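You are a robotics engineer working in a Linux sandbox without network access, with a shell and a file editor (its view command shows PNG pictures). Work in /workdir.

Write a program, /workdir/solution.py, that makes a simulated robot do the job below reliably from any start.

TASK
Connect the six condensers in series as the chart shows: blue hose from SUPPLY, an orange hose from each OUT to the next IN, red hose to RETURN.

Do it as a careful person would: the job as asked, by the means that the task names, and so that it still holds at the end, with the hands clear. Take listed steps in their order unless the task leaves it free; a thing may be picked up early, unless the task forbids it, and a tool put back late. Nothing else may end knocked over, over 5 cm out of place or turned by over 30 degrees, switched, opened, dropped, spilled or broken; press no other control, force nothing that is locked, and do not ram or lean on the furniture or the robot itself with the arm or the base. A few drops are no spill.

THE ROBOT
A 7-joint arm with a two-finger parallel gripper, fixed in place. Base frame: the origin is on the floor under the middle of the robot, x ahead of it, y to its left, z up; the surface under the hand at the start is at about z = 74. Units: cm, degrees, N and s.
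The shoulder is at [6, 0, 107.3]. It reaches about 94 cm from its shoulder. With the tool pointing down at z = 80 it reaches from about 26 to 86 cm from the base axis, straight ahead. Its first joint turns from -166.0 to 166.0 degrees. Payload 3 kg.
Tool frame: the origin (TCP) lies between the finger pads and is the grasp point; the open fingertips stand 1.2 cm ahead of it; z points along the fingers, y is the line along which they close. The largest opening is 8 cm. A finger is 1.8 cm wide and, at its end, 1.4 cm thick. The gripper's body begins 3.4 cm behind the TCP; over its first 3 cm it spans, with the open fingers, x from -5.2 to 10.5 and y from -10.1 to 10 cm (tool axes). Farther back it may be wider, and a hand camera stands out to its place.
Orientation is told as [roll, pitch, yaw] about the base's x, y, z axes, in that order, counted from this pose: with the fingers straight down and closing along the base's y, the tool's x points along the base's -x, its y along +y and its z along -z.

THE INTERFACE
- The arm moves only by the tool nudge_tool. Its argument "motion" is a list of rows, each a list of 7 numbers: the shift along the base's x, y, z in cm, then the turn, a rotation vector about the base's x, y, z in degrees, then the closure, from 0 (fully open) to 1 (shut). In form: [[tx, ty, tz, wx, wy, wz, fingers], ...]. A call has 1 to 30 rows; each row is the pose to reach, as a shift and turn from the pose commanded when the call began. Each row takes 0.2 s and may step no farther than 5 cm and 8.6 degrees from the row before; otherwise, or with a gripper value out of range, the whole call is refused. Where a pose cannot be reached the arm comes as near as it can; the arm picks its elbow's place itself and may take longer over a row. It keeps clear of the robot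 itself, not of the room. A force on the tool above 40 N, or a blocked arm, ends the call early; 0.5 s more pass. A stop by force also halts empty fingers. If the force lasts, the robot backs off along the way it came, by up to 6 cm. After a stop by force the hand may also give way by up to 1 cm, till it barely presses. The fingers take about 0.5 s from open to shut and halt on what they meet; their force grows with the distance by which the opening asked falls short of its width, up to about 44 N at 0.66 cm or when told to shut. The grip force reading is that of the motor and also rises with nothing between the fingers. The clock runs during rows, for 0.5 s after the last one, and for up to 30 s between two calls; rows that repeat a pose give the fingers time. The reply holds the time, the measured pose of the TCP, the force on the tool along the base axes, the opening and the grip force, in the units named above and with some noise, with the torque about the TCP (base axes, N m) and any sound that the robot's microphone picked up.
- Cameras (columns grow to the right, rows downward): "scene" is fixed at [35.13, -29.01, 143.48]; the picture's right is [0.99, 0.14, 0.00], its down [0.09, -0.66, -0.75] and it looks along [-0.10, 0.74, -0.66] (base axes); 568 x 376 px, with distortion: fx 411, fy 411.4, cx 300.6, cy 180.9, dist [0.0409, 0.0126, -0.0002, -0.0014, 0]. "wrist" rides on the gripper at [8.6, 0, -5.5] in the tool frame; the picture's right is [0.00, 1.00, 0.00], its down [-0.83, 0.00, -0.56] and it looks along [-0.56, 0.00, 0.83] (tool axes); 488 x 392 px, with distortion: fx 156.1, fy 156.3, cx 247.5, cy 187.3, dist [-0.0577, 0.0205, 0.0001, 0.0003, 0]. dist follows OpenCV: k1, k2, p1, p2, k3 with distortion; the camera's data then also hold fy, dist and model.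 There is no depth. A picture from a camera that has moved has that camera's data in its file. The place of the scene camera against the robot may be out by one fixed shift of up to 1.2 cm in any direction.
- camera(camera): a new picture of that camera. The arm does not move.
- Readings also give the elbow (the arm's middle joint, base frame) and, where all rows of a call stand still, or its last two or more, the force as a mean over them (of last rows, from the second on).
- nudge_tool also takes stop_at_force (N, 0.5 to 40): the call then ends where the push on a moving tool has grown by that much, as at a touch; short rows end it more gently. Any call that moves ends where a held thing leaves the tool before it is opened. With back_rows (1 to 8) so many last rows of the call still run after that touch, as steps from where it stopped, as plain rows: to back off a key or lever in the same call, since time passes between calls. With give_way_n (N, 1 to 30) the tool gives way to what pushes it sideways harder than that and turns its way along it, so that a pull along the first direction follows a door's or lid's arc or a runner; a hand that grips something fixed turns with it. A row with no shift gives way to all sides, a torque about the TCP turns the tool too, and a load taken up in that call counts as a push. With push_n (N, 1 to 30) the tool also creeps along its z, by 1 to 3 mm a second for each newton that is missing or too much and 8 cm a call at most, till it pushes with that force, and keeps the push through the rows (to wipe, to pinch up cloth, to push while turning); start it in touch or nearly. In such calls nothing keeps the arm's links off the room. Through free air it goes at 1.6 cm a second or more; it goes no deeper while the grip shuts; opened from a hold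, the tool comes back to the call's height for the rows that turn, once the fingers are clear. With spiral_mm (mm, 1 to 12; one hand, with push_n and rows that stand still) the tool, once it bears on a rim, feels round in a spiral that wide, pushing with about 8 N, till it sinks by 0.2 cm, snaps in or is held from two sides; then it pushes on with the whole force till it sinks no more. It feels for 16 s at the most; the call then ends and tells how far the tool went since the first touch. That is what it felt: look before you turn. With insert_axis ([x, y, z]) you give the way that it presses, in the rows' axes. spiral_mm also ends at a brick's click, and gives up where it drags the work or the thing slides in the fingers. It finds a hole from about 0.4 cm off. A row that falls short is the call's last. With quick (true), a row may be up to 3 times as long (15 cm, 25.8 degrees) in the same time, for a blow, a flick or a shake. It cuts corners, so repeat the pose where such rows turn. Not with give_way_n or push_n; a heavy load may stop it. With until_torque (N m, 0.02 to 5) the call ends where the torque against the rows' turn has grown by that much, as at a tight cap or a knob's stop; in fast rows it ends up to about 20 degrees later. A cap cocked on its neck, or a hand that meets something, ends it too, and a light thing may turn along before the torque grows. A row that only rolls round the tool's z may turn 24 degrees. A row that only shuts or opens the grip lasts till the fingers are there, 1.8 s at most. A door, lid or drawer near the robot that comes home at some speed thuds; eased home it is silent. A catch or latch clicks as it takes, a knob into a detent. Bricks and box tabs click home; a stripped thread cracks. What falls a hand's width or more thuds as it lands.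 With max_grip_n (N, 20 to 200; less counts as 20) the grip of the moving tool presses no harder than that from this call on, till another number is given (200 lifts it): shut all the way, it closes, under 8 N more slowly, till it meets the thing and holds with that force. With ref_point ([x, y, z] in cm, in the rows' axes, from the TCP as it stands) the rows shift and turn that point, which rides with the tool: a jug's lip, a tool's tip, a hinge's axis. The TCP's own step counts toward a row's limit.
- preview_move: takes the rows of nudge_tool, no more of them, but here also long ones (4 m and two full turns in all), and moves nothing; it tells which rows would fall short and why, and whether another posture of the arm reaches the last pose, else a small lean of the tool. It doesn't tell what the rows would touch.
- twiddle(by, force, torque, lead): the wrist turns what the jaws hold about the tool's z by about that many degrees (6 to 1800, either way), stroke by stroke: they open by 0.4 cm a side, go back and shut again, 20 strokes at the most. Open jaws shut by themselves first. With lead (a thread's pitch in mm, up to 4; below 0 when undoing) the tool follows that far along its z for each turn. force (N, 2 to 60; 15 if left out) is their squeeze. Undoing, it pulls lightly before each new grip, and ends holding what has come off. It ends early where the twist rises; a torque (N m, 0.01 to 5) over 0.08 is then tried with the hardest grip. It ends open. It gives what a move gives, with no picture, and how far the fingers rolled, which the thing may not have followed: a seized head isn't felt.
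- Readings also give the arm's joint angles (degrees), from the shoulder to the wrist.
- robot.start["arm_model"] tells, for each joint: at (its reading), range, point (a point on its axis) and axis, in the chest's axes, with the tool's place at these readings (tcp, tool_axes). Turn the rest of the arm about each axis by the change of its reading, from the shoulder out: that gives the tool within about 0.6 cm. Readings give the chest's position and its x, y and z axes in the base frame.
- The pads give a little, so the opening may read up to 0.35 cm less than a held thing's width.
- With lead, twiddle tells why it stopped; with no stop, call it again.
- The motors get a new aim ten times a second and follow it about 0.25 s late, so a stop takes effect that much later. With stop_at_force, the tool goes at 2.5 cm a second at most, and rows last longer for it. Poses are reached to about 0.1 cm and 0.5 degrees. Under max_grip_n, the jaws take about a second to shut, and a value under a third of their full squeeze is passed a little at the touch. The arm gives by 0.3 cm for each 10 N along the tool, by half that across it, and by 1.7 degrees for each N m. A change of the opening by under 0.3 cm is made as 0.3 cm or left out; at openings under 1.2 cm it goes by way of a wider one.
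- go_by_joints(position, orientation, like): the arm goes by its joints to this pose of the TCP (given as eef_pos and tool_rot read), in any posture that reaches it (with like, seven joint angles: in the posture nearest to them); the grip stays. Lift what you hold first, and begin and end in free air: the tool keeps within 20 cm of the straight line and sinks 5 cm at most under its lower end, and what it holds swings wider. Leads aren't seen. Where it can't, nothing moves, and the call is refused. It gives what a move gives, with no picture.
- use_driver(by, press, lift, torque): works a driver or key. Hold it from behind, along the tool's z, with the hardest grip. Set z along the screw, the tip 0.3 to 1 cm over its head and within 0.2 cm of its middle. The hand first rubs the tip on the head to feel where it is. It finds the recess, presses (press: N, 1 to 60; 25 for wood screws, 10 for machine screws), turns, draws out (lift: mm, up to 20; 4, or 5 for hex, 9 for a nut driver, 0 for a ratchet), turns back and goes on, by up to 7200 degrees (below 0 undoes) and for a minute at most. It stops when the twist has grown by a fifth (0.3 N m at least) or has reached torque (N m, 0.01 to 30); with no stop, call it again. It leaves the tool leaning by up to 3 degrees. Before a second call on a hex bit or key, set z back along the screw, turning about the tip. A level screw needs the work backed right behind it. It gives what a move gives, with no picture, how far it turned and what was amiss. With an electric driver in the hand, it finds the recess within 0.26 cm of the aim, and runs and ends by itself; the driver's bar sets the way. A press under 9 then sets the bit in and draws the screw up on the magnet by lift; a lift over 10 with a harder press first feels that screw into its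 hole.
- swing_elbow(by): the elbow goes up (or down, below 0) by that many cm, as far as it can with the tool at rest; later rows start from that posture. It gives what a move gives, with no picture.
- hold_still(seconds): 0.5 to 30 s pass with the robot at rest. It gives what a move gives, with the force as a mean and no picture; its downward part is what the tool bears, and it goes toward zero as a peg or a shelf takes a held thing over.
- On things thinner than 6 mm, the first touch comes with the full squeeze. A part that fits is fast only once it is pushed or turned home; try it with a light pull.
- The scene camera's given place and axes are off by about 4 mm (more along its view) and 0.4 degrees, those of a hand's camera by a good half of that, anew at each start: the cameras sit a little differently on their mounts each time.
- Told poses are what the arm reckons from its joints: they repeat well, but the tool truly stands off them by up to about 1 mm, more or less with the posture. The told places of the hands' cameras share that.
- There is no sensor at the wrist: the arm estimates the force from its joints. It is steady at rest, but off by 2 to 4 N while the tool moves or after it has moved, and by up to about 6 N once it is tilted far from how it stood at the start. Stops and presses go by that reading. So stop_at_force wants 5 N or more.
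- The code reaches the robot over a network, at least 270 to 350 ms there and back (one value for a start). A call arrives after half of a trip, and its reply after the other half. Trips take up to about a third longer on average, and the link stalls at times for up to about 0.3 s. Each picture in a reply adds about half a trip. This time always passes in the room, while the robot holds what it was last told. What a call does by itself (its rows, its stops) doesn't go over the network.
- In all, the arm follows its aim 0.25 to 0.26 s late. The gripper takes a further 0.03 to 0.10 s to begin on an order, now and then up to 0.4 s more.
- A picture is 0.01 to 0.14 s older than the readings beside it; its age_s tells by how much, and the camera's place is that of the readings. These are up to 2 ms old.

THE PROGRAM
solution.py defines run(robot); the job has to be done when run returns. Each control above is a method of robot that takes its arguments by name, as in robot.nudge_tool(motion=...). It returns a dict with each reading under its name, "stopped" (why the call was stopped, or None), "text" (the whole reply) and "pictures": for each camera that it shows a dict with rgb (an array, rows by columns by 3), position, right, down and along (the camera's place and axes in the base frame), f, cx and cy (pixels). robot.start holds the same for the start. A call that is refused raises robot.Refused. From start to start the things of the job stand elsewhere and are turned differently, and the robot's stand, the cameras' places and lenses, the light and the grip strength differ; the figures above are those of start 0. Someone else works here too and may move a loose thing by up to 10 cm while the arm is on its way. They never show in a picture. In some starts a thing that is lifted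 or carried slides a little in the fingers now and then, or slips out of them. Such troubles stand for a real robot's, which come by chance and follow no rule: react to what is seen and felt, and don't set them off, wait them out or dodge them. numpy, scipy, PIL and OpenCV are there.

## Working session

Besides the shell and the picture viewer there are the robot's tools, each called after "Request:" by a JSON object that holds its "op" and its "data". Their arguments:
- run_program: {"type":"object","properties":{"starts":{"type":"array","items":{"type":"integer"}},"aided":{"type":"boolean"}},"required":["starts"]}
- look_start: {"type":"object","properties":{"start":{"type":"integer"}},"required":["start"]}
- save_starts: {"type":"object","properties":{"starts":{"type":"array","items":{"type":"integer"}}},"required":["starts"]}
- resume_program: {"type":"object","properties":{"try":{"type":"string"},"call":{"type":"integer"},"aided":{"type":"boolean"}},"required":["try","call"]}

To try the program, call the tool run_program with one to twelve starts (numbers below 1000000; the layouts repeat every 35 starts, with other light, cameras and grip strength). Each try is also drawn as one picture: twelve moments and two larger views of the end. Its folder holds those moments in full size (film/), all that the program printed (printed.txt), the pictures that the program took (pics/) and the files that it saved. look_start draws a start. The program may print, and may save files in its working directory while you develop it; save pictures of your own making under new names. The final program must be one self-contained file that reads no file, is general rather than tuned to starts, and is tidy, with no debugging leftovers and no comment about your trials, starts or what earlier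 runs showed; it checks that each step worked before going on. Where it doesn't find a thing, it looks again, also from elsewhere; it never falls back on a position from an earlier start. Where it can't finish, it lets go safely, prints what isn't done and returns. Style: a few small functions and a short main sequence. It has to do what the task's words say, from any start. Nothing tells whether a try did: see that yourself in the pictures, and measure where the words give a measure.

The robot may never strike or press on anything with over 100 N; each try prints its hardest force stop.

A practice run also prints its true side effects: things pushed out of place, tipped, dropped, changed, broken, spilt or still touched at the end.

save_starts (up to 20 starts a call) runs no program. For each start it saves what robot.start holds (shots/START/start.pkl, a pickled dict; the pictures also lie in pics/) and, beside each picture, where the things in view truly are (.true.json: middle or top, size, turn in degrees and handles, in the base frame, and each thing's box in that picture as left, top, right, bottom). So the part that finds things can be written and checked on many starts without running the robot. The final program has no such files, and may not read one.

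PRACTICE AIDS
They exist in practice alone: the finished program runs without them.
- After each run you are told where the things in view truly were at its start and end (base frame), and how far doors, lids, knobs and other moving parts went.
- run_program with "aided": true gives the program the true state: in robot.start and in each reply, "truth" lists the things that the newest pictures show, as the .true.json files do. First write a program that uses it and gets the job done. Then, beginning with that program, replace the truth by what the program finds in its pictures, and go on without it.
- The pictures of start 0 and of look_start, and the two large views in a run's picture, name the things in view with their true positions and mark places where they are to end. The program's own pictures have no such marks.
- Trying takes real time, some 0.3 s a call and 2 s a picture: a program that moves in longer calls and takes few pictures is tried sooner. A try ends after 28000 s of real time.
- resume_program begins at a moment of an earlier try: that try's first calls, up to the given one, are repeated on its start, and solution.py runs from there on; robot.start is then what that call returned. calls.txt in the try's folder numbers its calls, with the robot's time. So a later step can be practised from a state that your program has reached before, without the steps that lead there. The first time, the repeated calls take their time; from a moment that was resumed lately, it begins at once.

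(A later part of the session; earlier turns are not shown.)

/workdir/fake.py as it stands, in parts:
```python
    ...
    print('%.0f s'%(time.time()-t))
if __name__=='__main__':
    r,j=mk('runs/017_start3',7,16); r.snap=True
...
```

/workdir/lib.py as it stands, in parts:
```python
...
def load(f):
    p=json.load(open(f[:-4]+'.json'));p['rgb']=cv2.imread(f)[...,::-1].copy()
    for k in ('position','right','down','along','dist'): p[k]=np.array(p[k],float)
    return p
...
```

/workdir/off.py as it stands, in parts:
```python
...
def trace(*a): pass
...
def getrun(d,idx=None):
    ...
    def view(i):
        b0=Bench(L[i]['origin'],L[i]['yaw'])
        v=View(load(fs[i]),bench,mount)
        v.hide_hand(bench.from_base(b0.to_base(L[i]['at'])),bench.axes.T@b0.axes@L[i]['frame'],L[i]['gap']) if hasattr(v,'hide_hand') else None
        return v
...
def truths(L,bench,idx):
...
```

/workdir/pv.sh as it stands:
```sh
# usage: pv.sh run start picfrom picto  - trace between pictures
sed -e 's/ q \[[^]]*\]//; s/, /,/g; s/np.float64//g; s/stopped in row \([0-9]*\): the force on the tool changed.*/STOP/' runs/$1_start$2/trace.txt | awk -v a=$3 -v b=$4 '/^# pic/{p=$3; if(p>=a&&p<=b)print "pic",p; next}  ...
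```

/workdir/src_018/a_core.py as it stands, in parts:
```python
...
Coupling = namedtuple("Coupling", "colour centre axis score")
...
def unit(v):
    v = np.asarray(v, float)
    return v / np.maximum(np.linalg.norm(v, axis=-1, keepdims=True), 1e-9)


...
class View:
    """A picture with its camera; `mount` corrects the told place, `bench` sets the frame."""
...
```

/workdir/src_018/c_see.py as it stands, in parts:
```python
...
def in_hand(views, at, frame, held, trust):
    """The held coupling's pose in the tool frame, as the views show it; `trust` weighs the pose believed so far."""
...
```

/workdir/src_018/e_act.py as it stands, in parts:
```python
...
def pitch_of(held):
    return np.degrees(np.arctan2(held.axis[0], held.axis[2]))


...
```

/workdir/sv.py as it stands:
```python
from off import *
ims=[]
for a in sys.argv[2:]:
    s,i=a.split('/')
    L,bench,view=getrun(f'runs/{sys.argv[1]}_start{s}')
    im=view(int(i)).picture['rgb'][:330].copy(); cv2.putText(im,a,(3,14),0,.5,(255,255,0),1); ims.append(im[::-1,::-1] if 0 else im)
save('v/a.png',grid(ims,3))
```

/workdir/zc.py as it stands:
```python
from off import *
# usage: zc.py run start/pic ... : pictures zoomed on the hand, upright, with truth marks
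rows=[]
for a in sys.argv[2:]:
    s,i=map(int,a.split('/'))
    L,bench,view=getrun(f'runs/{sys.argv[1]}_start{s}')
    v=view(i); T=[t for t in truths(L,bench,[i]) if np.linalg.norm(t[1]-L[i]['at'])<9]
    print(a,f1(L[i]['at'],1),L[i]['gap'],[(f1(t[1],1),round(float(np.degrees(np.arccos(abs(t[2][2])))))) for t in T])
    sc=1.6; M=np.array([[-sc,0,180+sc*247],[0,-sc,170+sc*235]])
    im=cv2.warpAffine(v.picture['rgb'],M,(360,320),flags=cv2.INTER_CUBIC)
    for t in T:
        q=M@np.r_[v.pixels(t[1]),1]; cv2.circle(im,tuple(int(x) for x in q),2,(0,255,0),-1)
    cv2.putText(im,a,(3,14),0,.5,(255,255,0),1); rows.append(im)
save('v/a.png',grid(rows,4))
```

```bash
cd /workdir; grep "^# choices\|^# drag\|^# free" runs/018_start12/trace.txt | sed 's/, /,/g' | cut -c1-170 | head -24; echo; W=170 SKIP="^t " sh pv.sh 018 18 12 19 | head -40; python3 sv.py 018 12/8 12/15 12/21 12/27 12/45 12/69 18/9 18/15 18/16
```

```text
# choices [(10.2,False,[11.0,-14.0,-4.0]),(8.98,True,[11.0,-14.0,-4.0])]
# free place [2.03,11.41,6.95,-4.2,0.0]
# drag 0.52 [2.05,-15.8,-4.14] 0.75 [9.36,-19.95,-3.35]
# choices [(13.74,False,[15.0,-12.0,-4.0])]
# free place [0.98,5.05,2.27,-2.28,0.0]
# drag 0.32 [8.23,-19.72,-4.03] 0.78 [10.5,-21.95,-3.43]
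# choices [(13.69,False,[15.0,-12.0,-4.0])]
# free place [1.58,10.2,3.98,-0.65,0.0]
# drag 0.32 [8.02,-21.35,-4.06] 0.8 [12.0,-21.95,-3.46]
# choices [(13.22,False,[11.0,-14.0,-4.0])]
# free place [2.32,27.03,-2.75,-0.18,0.0]
# drag 0.32 [11.75,-21.82,-4.07] 0.82 [8.97,-21.94,-3.48]
# choices [(10.88,False,[15.0,-12.0,-4.0])]
# free place [2.4,1.37,5.22,0.18,0.0]
# drag 1.48 [6.88,-18.77,-4.26] 0.0 [12.02,-18.51,-3.67]
# choices [(12.21,False,[15.0,-12.0,-4.0])]
# free place [2.91,-13.52,11.7,0.09,0.0]
# drag 1.48 [11.51,-18.76,-4.18] 0.0 [24.01,-18.43,-3.59]
# choices [(11.77,False,[14.0,-14.0,-4.0])]
# free place [2.2,-21.6,-7.62,-2.21,0.0]
# drag 1.09 [13.62,-14.29,-4.14] 0.56 [6.0,-16.5,-3.25]
# choices [(13.02,False,[15.0,-12.0,-4.0])]
# free place [2.32,-8.09,-9.11,-7.73,0.0]
# drag 2.39 [10.55,-11.52,-3.48] 0.0 [1.72,-19.03,-2.93]

pic 12
# found 0 [51.1,-26.5,-4.1] [0.2,-1.0,0.0] 0.82
# found 0 [2.1,-23.2,-4.1] [-0.2,-1.0,0.1] 0.79
# found 0 [6.5,-23.8,-4.2] [-0.1,-1.0,0.0] 0.79
# found 0 [44.0,-16.8,-4.1] [-0.1,-1.0,0.0] 0.76
# found 0 [39.6,-16.4,-4.1] [-0.1,-1.0,0.0] 0.81
# found 0 [1.4,-13.5,-4.0] [-0.6,-0.8,-0.0] 0.75
# found 0 [55.4,-25.8,-4.0] [0.1,-1.0,0.1] 0.79
# found 0 [23.3,-12.3,-4.1] [-0.2,-1.0,-0.0] 0.72
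# found 0 [-2.1,-10.8,-4.1] [-0.6,-0.8,0.0] 0.68
# found 0 [27.5,-13.1,-4.1] [-0.2,-1.0,0.0] 0.73
# found 0 [48.3,-4.0,-3.1] [1.0,-0.0,0.3] 0.45
# found 0 [50.9,-26.5,-3.6] [0.1,-0.9,0.4] 0.6
# found 0 [6.4,-23.9,-4.0] [-0.2,-1.0,0.1] 0.77
# found 0 [36.5,-5.0,-2.2] [-0.9,-0.1,0.3] 0.42
# found 0 [5.5,-4.7,-2.3] [1.0,-0.1,0.2] 0.42
# found 0 [23.3,-12.3,-3.9] [-0.2,-1.0,-0.1] 0.68
# found 0 [2.1,-23.2,-4.1] [-0.1,-1.0,0.1] 0.77
# found 0 [23.0,-13.0,-2.5] [-0.2,-1.0,0.1] 0.43
# found 0 [48.2,-4.1,-3.1] [1.0,-0.1,0.3] 0.44
# found 1 [40.2,-23.5,-4.2] [-0.0,-1.0,0.0] 0.71
# found 1 [35.8,-23.4,-4.2] [-0.0,-1.0,-0.0] 0.72
# found 1 [35.7,-23.4,-4.3] [-0.1,-1.0,0.0] 0.7
# found 1 [40.1,-23.5,-3.8] [-0.1,-1.0,0.2] 0.59
# found 2 [17.4,-15.4,-4.2] [0.2,-1.0,-0.0] 0.65
# found 2 [13.1,-16.1,-4.2] [0.2,-1.0,-0.0] 0.66
# pair [51.1,-26.5,-4.1] [55.4,-25.8,-4.1] -0.17
# pair [6.4,-23.9,-4.1] [2.1,-23.2,-4.1] -0.21
# pair [39.6,-16.5,-4.1] [43.9,-16.8,-4.1] -0.25
# pair [1.3,-13.5,-4.0] [-2.2,-10.8,-4.1] -0.36
# pair [27.5,-13.2,-4.1] [23.2,-12.3,-4.1] -0.51
# pair [35.8,-23.4,-4.1] [40.2,-23.5,-4.1] -0.33
# pair [13.1,-16.1,-4.1] [17.4,-15.4,-4.1] -0.3
# choices [(11.01,False,[13.0,-16.0,-4.0]),(9.37,True,[13.0,-16.0,-4.0]),(9.81,True,[17.0,-15.0,-4.0])]
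# free place [2.62,-7.71,23.17,-9.17,0.0]
# drag 0.12 [-2.17,-10.83,-4.06] 0.68 [21.0,-20.0,-3.46]
pic 13
pic 14
pic 15
pic 16
```

View /workdir/v/a.png

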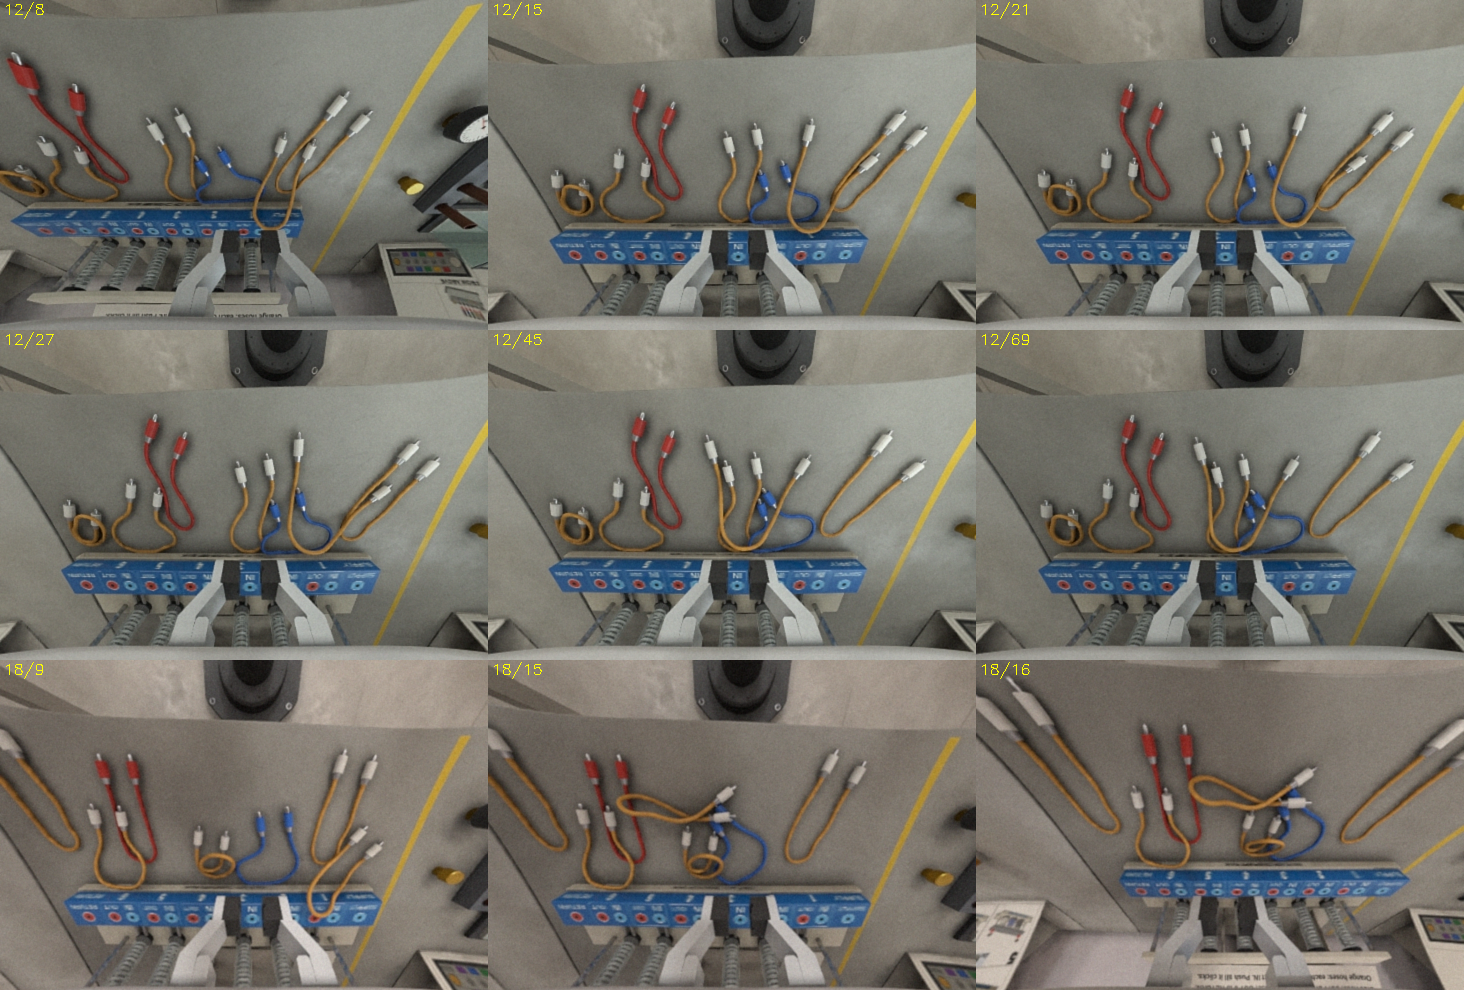

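```bash
cd /workdir; export W=135; sh pv.sh 018 10 78 79 | head -12; sh pv.sh 018 11 43 44 | head -12; sh pv.sh 018 9 43 45 | grep -v "^t.* e 0.[01]" | head -24; python3 zc.py 018 0/58 0/59 0/60 0/61 0/62 0/63 11/42 11/43 11/51 11/52 11/53 11/54 10/77 10/78 20/43 20/45
```

```text
pic 78
# in hand [-0.64,0.0,1.5] [0.7,-0.0,0.72] -> [-0.68,-0.03,1.55] 43.76 1.03
# EV p3
t 682.1 [41.76,-15.15,5.55] e 0.03 0.1 F [0,-2,2] g 1.08  
t 685.6 [40.3,-15.5,13.65] e 28.48 0.4 F [3,1,-2] g 0.0 thud,thud stopped in row 12: the held thing left the tool; the commanded pose i
t 688.6 [55.0,-17.0,13.01] e 0.01 0.2 F [0,-1,0] g 1.28  
t 689.9 [54.97,-16.99,13.01] e 0.03 0.3 F [0,-2,0] g 1.28  
pic 79
t 692.4 [42.97,-14.02,12.97] e 0.05 0.2 F [1,-3,1] g 1.28  
pic 43
# in hand [-0.03,-0.0,0.96] [0.74,-0.0,0.67] -> [-0.14,-0.17,0.84] 61.97 1.03
# EV p2
t 378.6 [19.61,-16.0,4.69] e 0.10 0.2 F [3,2,-1] g 0.0  stopped in row 5: the held thing left the tool; the commanded pose is now the m
t 381.8 [-5.02,-14.03,12.97] e 0.05 0.2 F [1,2,0] g 1.29  
t 383.1 [-5.0,-14.01,13.0] e 0.01 0.3 F [1,2,1] g 1.29  
pic 44
t 385.6 [7.03,-16.97,13.03] e 0.05 0.3 F [0,2,2] g 1.29  
pic 43
# in hand [-0.42,0.0,1.43] [0.74,-0.0,0.67] -> [-0.43,-0.1,1.43] 48.83 1.03
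# EV p2
pic 44
# in hand [-0.43,-0.1,1.43] [0.75,-0.0,0.66] -> [-0.42,-0.07,1.42] 48.2 1.1
# ports [] [0.0,0.0,0.0] 0.0
t 393.7 [7.64,-1.31,2.31] e 0.31 0.4 F [2,0,7] g 1.12  
# poke [0.0,0.0,0.0] [0.05,0.04,-0.32]
t 396.1 [7.61,-1.34,2.07] e 0.46 0.4 F [2,1,15] g 1.12  
# push 1.3 0.56
t 398.4 [7.59,-1.25,1.95] e 0.44 0.4 F [3,0,23] g 1.12  
# push 1.85 0.68
# push 1.95 0.77
# push 2.05 0.65
t 404.4 [7.53,-1.37,1.83] e 0.20 0.3 F [4,2,29] g 1.16  
# push 2.15 0.8
# push 2.35 0.73
t 407.9 [7.58,-1.29,1.97] e 1.40 1.1 F [-1,5,5] g 1.16  
t 409.6 [7.72,-1.39,3.47] e 0.35 0.4 F [2,1,0] g 1.16  
pic 45
0/58 [-0.4, -24.9, -0.3] 1.96 [([-0.9, -25.6, -4.2], 90), ([2.4, -26.6, -4.2], 90)]
0/59 [-0.5, -24.9, -3.3] 1.2 [([-0.7, -25.3, -3.4], 74), ([2.8, -26.8, -4.2], 87)]
0/60 [-0.3, -24.2, -3.3] 1.18 [([-0.8, -25.6, -3.4], 74), ([2.5, -26.4, -4.1], 85)]
0/61 [7.6, -0.9, 4.1] 1.18 [([-0.1, -0.0, 1.0], 1), ([4.5, -0.0, 0.9], 0), ([7.6, -0.7, 2.7], 10), ([11.0, -3.9, 0.3], 28)]
0/62 [9.9, -7.5, 4.7] 1.16 [([9.7, -8.2, 3.5], 53), ([14.0, -6.6, -0.8], 31)]
0/63 [7.6, -0.9, 4.3] 1.16 [([-0.1, -0.0, 1.0], 1), ([4.5, 0.0, 1.0], 3), ([7.6, -0.7, 3.0], 10), ([11.0, -3.8, 0.5], 26)]
11/42 [19.7, -15.9, -0.2] 2.55 [([19.5, -16.6, -4.2], 90), ([24.8, -15.9, -4.2], 90)]
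11/43 [19.6, -15.9, -3.2] 1.18 [([19.6, -16.5, -4.1], 82), ([24.6, -16.0, -4.2], 90)]
11/51 [18.0, -16.9, -3.4] 1.15 [([18.0, -17.4, -4.0], 79), ([22.5, -16.8, -4.2], 90)]
11/52 [7.8, -0.1, 3.6] 1.15 [([-0.2, 0.1, 0.9], 0), ([4.6, -0.0, 0.9], 0), ([7.9, 0.6, 3.0], 14), ([11.6, 0.8, 1.8], 16)]
11/53 [9.8, -7.6, 3.2] 1.15 [([9.9, -7.5, 2.4], 55), ([13.5, -6.7, -0.1], 38)]
11/54 [7.7, -0.2, 3.4] 1.15 [([-0.2, 0.1, 0.9], 0), ([4.6, -0.0, 0.9], 0), ([7.8, 0.4, 2.8], 14), ([11.7, 0.4, 1.8], 14)]
10/77 [41.8, -15.3, -0.1] 2.56 [([36.8, -16.4, -4.3], 88), ([41.8, -15.7, -4.2], 82)]
10/78 [41.8, -15.1, -2.4] 1.12 [([36.9, -16.2, -4.3], 88), ([41.8, -15.7, -4.2], 83)]
20/43 [10.0, -20.6, -3.3] 1.19 [([9.9, -20.1, -4.2], 89), ([15.6, -19.4, -4.2], 90)]
20/45 [7.8, -0.9, 2.5] 1.19 [([-0.2, -0.0, 0.9], 0), ([4.5, 0.0, 0.9], 1), ([7.9, 0.0, 3.1], 3), ([12.7, 2.9, 0.8], 11)]
```

View /workdir/v/a.png

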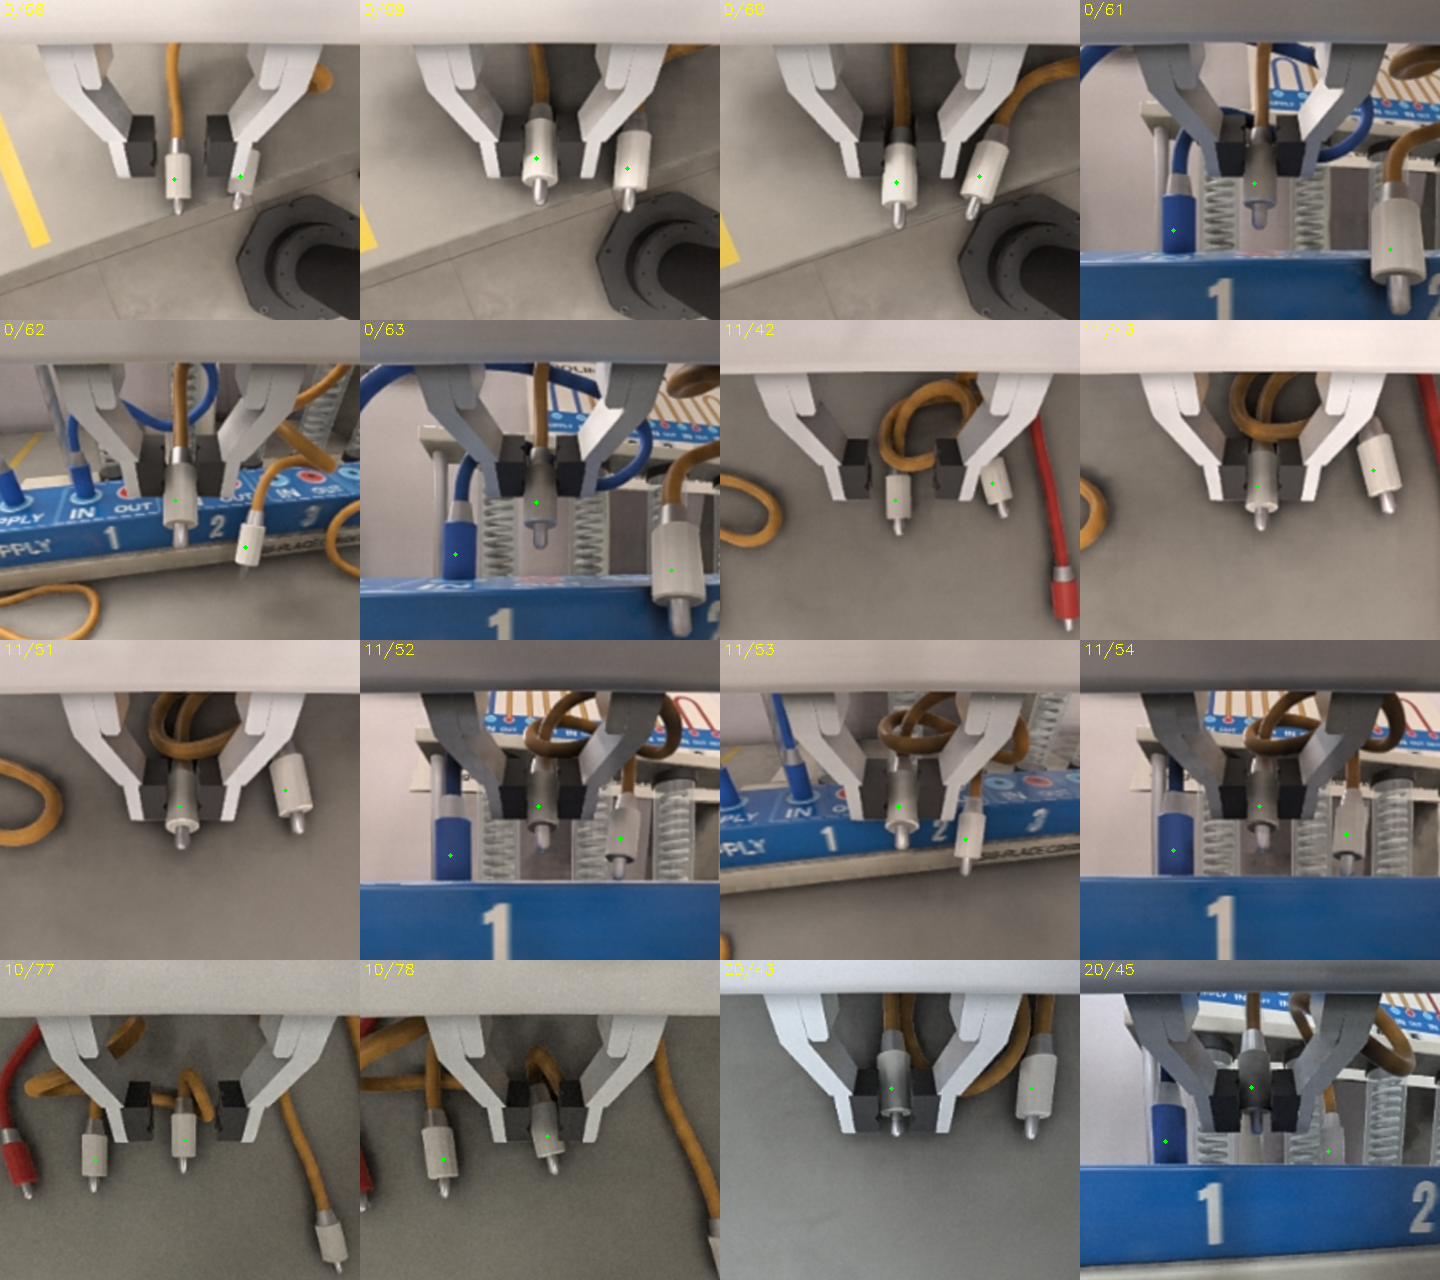

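```bash
cd /workdir; cat > ds6.py <<'EOF'
from off import *
import re
D=[]
for d in sorted(glob.glob('runs/01[5-8]_start*')):
    try: L,bench,view=getrun(d)
    except Exception: continue
    lines=open(d+'/trace.txt').read().split('\n')
    for k,l in enumerate(lines):
        if l.startswith('# held') and lines[k+1].startswith('# pic'):
            i=int(lines[k+1].split()[2]); c,a=[np.array(eval(x)) for x in re.findall(r'\[.*?\]',l)]
            if i>=len(L) or L[i]['at'][2]>-1.5 or L[i]['at'][1]>-8: continue
            T=[t for t in truths(L,bench,[i]) if np.linalg.norm(t[1]-L[i]['at'])<2.3]
            if not T: continue
            t=min(T,key=lambda t:abs((t[1]-L[i]['at'])@L[i]['frame'][:,1])); fr=L[i]['frame']
            lever=np.degrees(np.arcsin(abs(t[2][2]))); hand=np.degrees(np.arcsin(-fr[2,2]))
            v=View(view(i).picture,bench,L[-1]['mount'])
            D.append(dict(name=f"{d[5:8]}/{d.split('start')[1]}/{i}",view=v,at=L[i]['at'],frame=fr,held=Coupling({'orange':0,'red':1,'blue':2}.get(t[0],0),c,unit(a),1),centre=(t[1]-L[i]['at'])@fr,z=t[1][2],lever=lever,hand=hand))
pickle.dump([{**e,'view':e['view'].picture,'eye':e['view'].eye,'axes':e['view'].axes} for e in D],open('tab.pkl','wb'))
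print(len(D))
EOF
python3 ds6.py; cat > t16.py <<'EOF'
from off import *
D=pickle.load(open('tab.pkl','rb'))
def mkview(e):
    v=View(e['view']); v.eye,v.axes=e['eye'],e['axes']; return v
if __name__=='__main__':
  for e in D:
    v=mkview(e); out=[]
    p=e['hand']+e['lever']; ax=np.array([np.sin(np.radians(p)),0,np.cos(np.radians(p))]); c=e['centre']-.1*ax
    n=np.array([ax[2],0,-ax[0]])
    for trust in (.03,.01,0):
        h=in_hand([v],e['at'],e['frame'],e['held'],trust)
        out.append('%5.2f %5.2f %3.0f'%((h.centre-c)@ax,(h.centre-c)@n,pitch_of(h)-p))
    h=e['held']
    if e['lever']>3 or D.index(e)%6==0: print('%-11s z %.1f lever %2.0f |'%(e['name'],e['z'],e['lever']),'%5.2f %5.2f %3.0f'%((h.centre-c)@ax,(h.centre-c)@n,pitch_of(h)-p),'|',' | '.join(out))
EOF
python3 t16.py
```

```text
95
017/0/20    z -4.2 lever  0 |  0.07  0.03   4 |  0.09  0.04   0 |  0.09  0.01  -1 |  0.08 -0.00  -2
017/0/76    z -3.4 lever 16 | -0.74 -0.49 -11 | -0.03  0.04  -0 |  0.03  0.22   5 |  0.07  0.28   5
017/0/87    z -2.0 lever 31 | -1.43 -1.39 -20 | -0.87 -0.99 -11 | -0.68 -0.72  -5 | -0.65 -0.66  -4
017/1/20    z -4.2 lever  3 | -0.19  0.15  -8 | -0.18  0.07 -10 | -0.19  0.01 -12 | -0.21 -0.02 -13
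017/1/36    z -4.2 lever  0 | -0.12  0.12   2 | -0.15  0.08   0 | -0.15  0.08  -0 | -0.17  0.03  -4
017/1/108   z -4.1 lever 12 | -0.07  0.02 -16 | -0.19  0.06 -16 | -0.14  0.13 -23 | -0.10  0.19 -26
017/1/161   z -4.2 lever  3 | -0.17  0.15  -0 | -0.20  0.12  -0 | -0.20  0.11  -0 | -0.22  0.03  -1
017/13/20   z -4.2 lever  0 |  0.09  0.05   1 |  0.07  0.08   2 |  0.08  0.10   2 |  0.09  0.17   4
017/13/102  z -4.1 lever  8 | -0.20  0.21 -18 |  0.07  0.07 -15 |  0.07  0.07 -14 |  0.07  0.07 -14
017/19/80   z -4.1 lever  4 | -0.07  0.14   2 | -0.15  0.01   3 | -0.16 -0.01   2 | -0.16 -0.03   2
017/19/130  z -4.0 lever  6 | -0.02  0.09   2 | -0.09  0.12   4 | -0.09  0.13   6 | -0.09  0.15   6
017/2/20    z -3.8 lever  8 | -0.01  0.02 -28 | -0.14  0.16 -14 | -0.12  0.20 -13 | -0.10  0.22 -12
017/2/132   z -3.2 lever 18 | -0.10 -0.75  -8 | -0.15  0.09   0 | -0.11  0.19   2 | -0.09  0.22   3
017/21/20   z -3.5 lever 14 | -0.15 -0.47  -8 | -0.22 -0.04  -5 | -0.16  0.11  -2 | -0.12  0.26   3
017/21/59   z -4.2 lever  0 | -0.13  0.08   1 | -0.13  0.00   1 | -0.11  0.10  -7 | -0.12  0.12  -8
017/3/74    z -4.2 lever  0 |  0.01  0.04   1 |  0.09  0.05  -0 |  0.09  0.06  -0 |  0.10  0.08  -0
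017/4/36    z -3.7 lever 18 |  0.12  0.17 -33 |  0.10  0.13 -32 |  0.10  0.14 -38 |  0.08  0.12 -39
017/4/74    z -4.1 lever 10 |  0.10  0.17 -20 |  0.03  0.11 -24 | -0.00  0.06 -26 | -0.02  0.04 -26
017/4/156   z -4.2 lever  0 |  0.05  0.07   1 |  0.00  0.06  -1 | -0.01  0.09  -8 | -0.01  0.10  -8
017/5/96    z -4.1 lever  6 |  0.04  0.14   2 |  0.04  0.10   1 |  0.04  0.08   1 |  0.03  0.01  -1
017/8/14    z -4.2 lever  0 | -0.15  0.06  -0 | -0.19  0.05  -0 | -0.20  0.03   0 | -0.20  0.03   1
017/8/54    z -4.1 lever  5 | -0.13  0.15  -1 | -0.15  0.08  -1 | -0.15  0.06  -1 | -0.16  0.03  -1
017/8/133   z -4.2 lever  0 |  0.48  0.11   1 | -0.22  0.15  -0 | -0.22  0.16  -0 | -0.21  0.13  -2
017/9/42    z -4.0 lever  8 |  0.22 -0.02  -1 |  0.06  0.05  -0 |  0.08  0.10   1 |  0.09  0.15   1
018/0/26    z -4.2 lever  0 |  0.03  0.02   3 |  0.03  0.08   2 |  0.03  0.09   2 |  0.03  0.09   2
018/0/59    z -3.4 lever 16 | -0.04 -0.78 -16 | -0.54 -0.57  -4 | -0.51 -0.51  -3 | -0.49 -0.47  -2
018/0/60    z -3.4 lever 16 | -0.88 -0.54 -16 | -0.54 -0.69  -7 | -0.54 -0.69  -6 | -0.49 -0.61  -5
018/1/20    z -4.2 lever  4 | -0.14  0.13  -7 | -0.18  0.03 -11 | -0.21 -0.04 -15 | -0.23 -0.07 -18
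018/1/62    z -3.6 lever  3 | -0.83 -0.45  -6 | -0.10 -0.09  -6 | -0.09 -0.06  -6 | -0.09 -0.05  -5
018/1/99    z -4.2 lever  0 | -0.15  0.02   1 | -0.16  0.03   1 | -0.16  0.03   1 | -0.16  0.04   1
018/10/47   z -4.0 lever 11 | -0.44  0.01 -17 | -0.12  0.11 -21 | -0.12  0.13 -25 | -0.11  0.16 -25
018/10/78   z -4.2 lever  7 | -0.10  0.19 -16 | -0.12  0.13 -16 | -0.12  0.11 -16 | -0.14  0.05 -17
018/10/98   z -3.8 lever 32 |  0.17  0.23 -66 |  0.11  0.23 -63 |  0.04  0.23 -60 |  0.04  0.23 -59
018/11/43   z -4.1 lever  8 |  0.12  0.08 -13 | -0.03  0.13   2 | -0.03  0.15   2 | -0.03  0.14   2
018/11/51   z -4.0 lever 11 |  0.20  0.09 -19 | -0.01  0.16  -3 | -0.01  0.16  -2 |  0.00  0.18  -2
018/11/62   z -4.1 lever 10 |  0.34  0.00 -10 |  0.02  0.07  -2 |  0.03  0.10  -1 |  0.04  0.11  -1
018/11/63   z -4.1 lever  4 | -0.19  0.06  -5 | -0.04  0.02  -1 | -0.04  0.02   0 | -0.04  0.03   1
018/11/89   z -4.1 lever  6 | -0.02  0.03  -5 | -0.16  0.04  -2 | -0.16  0.04  -1 | -0.15  0.05  -1
018/13/20   z -4.2 lever  0 |  0.05  0.08   1 |  0.04  0.08   3 |  0.04  0.08   4 |  0.04  0.10   4
018/13/45   z -4.1 lever 11 | -0.74  0.29 -16 |  0.06  0.05 -19 |  0.08  0.19 -28 |  0.08  0.21 -28
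018/13/90   z -4.1 lever  9 |  0.25  0.21 -17 | -0.06 -0.09  -5 | -0.07 -0.12  -6 | -0.08 -0.14  -6
018/20/43   z -4.2 lever  1 |  1.36  0.07   0 | -0.01  0.11   1 | -0.00  0.13   1 |  0.01  0.16   2
018/22/41   z -4.0 lever 15 |  0.00  0.15 -30 | -0.11  0.02 -33 | -0.13 -0.00 -36 | -0.15 -0.02 -36
018/4/31    z -4.2 lever  0 |  0.08  0.10   2 |  0.05  0.08   4 |  0.05  0.07   4 |  0.05  0.05   2
018/4/66    z -4.2 lever  7 |  0.10  0.25 -14 |  0.01  0.15 -12 | -0.01  0.12 -10 | -0.03  0.10  -9
018/8/74    z -4.2 lever  0 | -0.34  0.06   3 | -0.23  0.03   2 | -0.22  0.03   2 | -0.23  0.03  -4
018/9/73    z -2.9 lever 11 | -0.91 -1.07 -12 |  0.06  0.18   0 |  0.07  0.21   2 |  0.08  0.25   3
```

```bash
cd /workdir; python3 - <<'EOF'
import re,glob,numpy as np,collections
S=[];P=collections.Counter();G=[]
for f in glob.glob('runs/01[78]_start*/trace.txt'):
    last=None;pokes=[];first=None
    for l in open(f):
        if l.startswith('# ports') and not l.startswith('# ports []'):
            S.append(eval(re.findall(r'\[.*?\]',l)[1]))
        if l.startswith('# poke'): last=eval(re.findall(r'\[.*?\]',l)[0]); d=eval(re.findall(r'\[.*?\]',l)[1])[2]; first=True; pushes=[]
        if l.startswith('# EV regrip'): first=False
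        if l.startswith('# push') and first: G.append([-d,float(l.split()[3]),0]); first=False; cur=G[-1]
        if 'snap' in l and last is not None:
            P[tuple(last)]+=1; last=None
            if G: G[-1][2]=1
S=np.array(S); print(len(S),S.mean(0).round(3),S.std(0).round(3),np.percentile(abs(S),95,axis=0)); print(P)
G=np.array(G); 
for ok in (1,0):
    g=G[G[:,2]==ok]; print(ok,len(g),'poke',np.percentile(g[:,0],[0,5,25,50,75,95,100]).round(2),'gain',np.percentile(g[:,1]-g[:,0],[0,5,25,50,75,95,100]).round(2))
print(G[G[:,2]==0].round(2).tolist())
EOF
```

```text
176 [-0.021 -0.008  0.002] [0.027 0.033 0.024] [0.07 0.07 0.05]
Counter({(0.0, 0.0, 0.0): 151, (0.0, -0.3, 0.0): 7, (0.0, 0.3, 0.0): 4, (0.3, 0.0, 0.0): 1})
1 142 poke [0.17 0.2  0.25 0.27 0.29 0.33 0.36] gain [0.14 0.2  0.24 0.26 0.28 0.33 0.68]
0 26 poke [0.24 0.25 0.28 0.29 0.32 0.38 0.38] gain [0.04 0.06 0.2  0.6  0.66 0.71 0.93]
[[0.3, 0.46, 0.0], [0.27, 1.2, 0.0], [0.36, 0.93, 0.0], [0.33, 0.59, 0.0], [0.29, 0.93, 0.0], [0.28, 0.78, 0.0], [0.28, 0.99, 0.0], [0.37, 0.95, 0.0], [0.38, 0.99, 0.0], [0.29, 1.0, 0.0], [0.29, 0.96, 0.0], [0.38, 0.5, 0.0], [0.25, 0.29, 0.0], [0.29, 0.94, 0.0], [0.28, 0.94, 0.0], [0.29, 0.97, 0.0], [0.24, 0.37, 0.0], [0.36, 0.42, 0.0], [0.28, 0.35, 0.0], [0.32, 0.59, 0.0], [0.32, 0.56, 0.0], [0.26, 0.93, 0.0], [0.29, 0.95, 0.0], [0.28, 0.93, 0.0], [0.29, 0.47, 0.0], [0.29, 0.95, 0.0]]
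```

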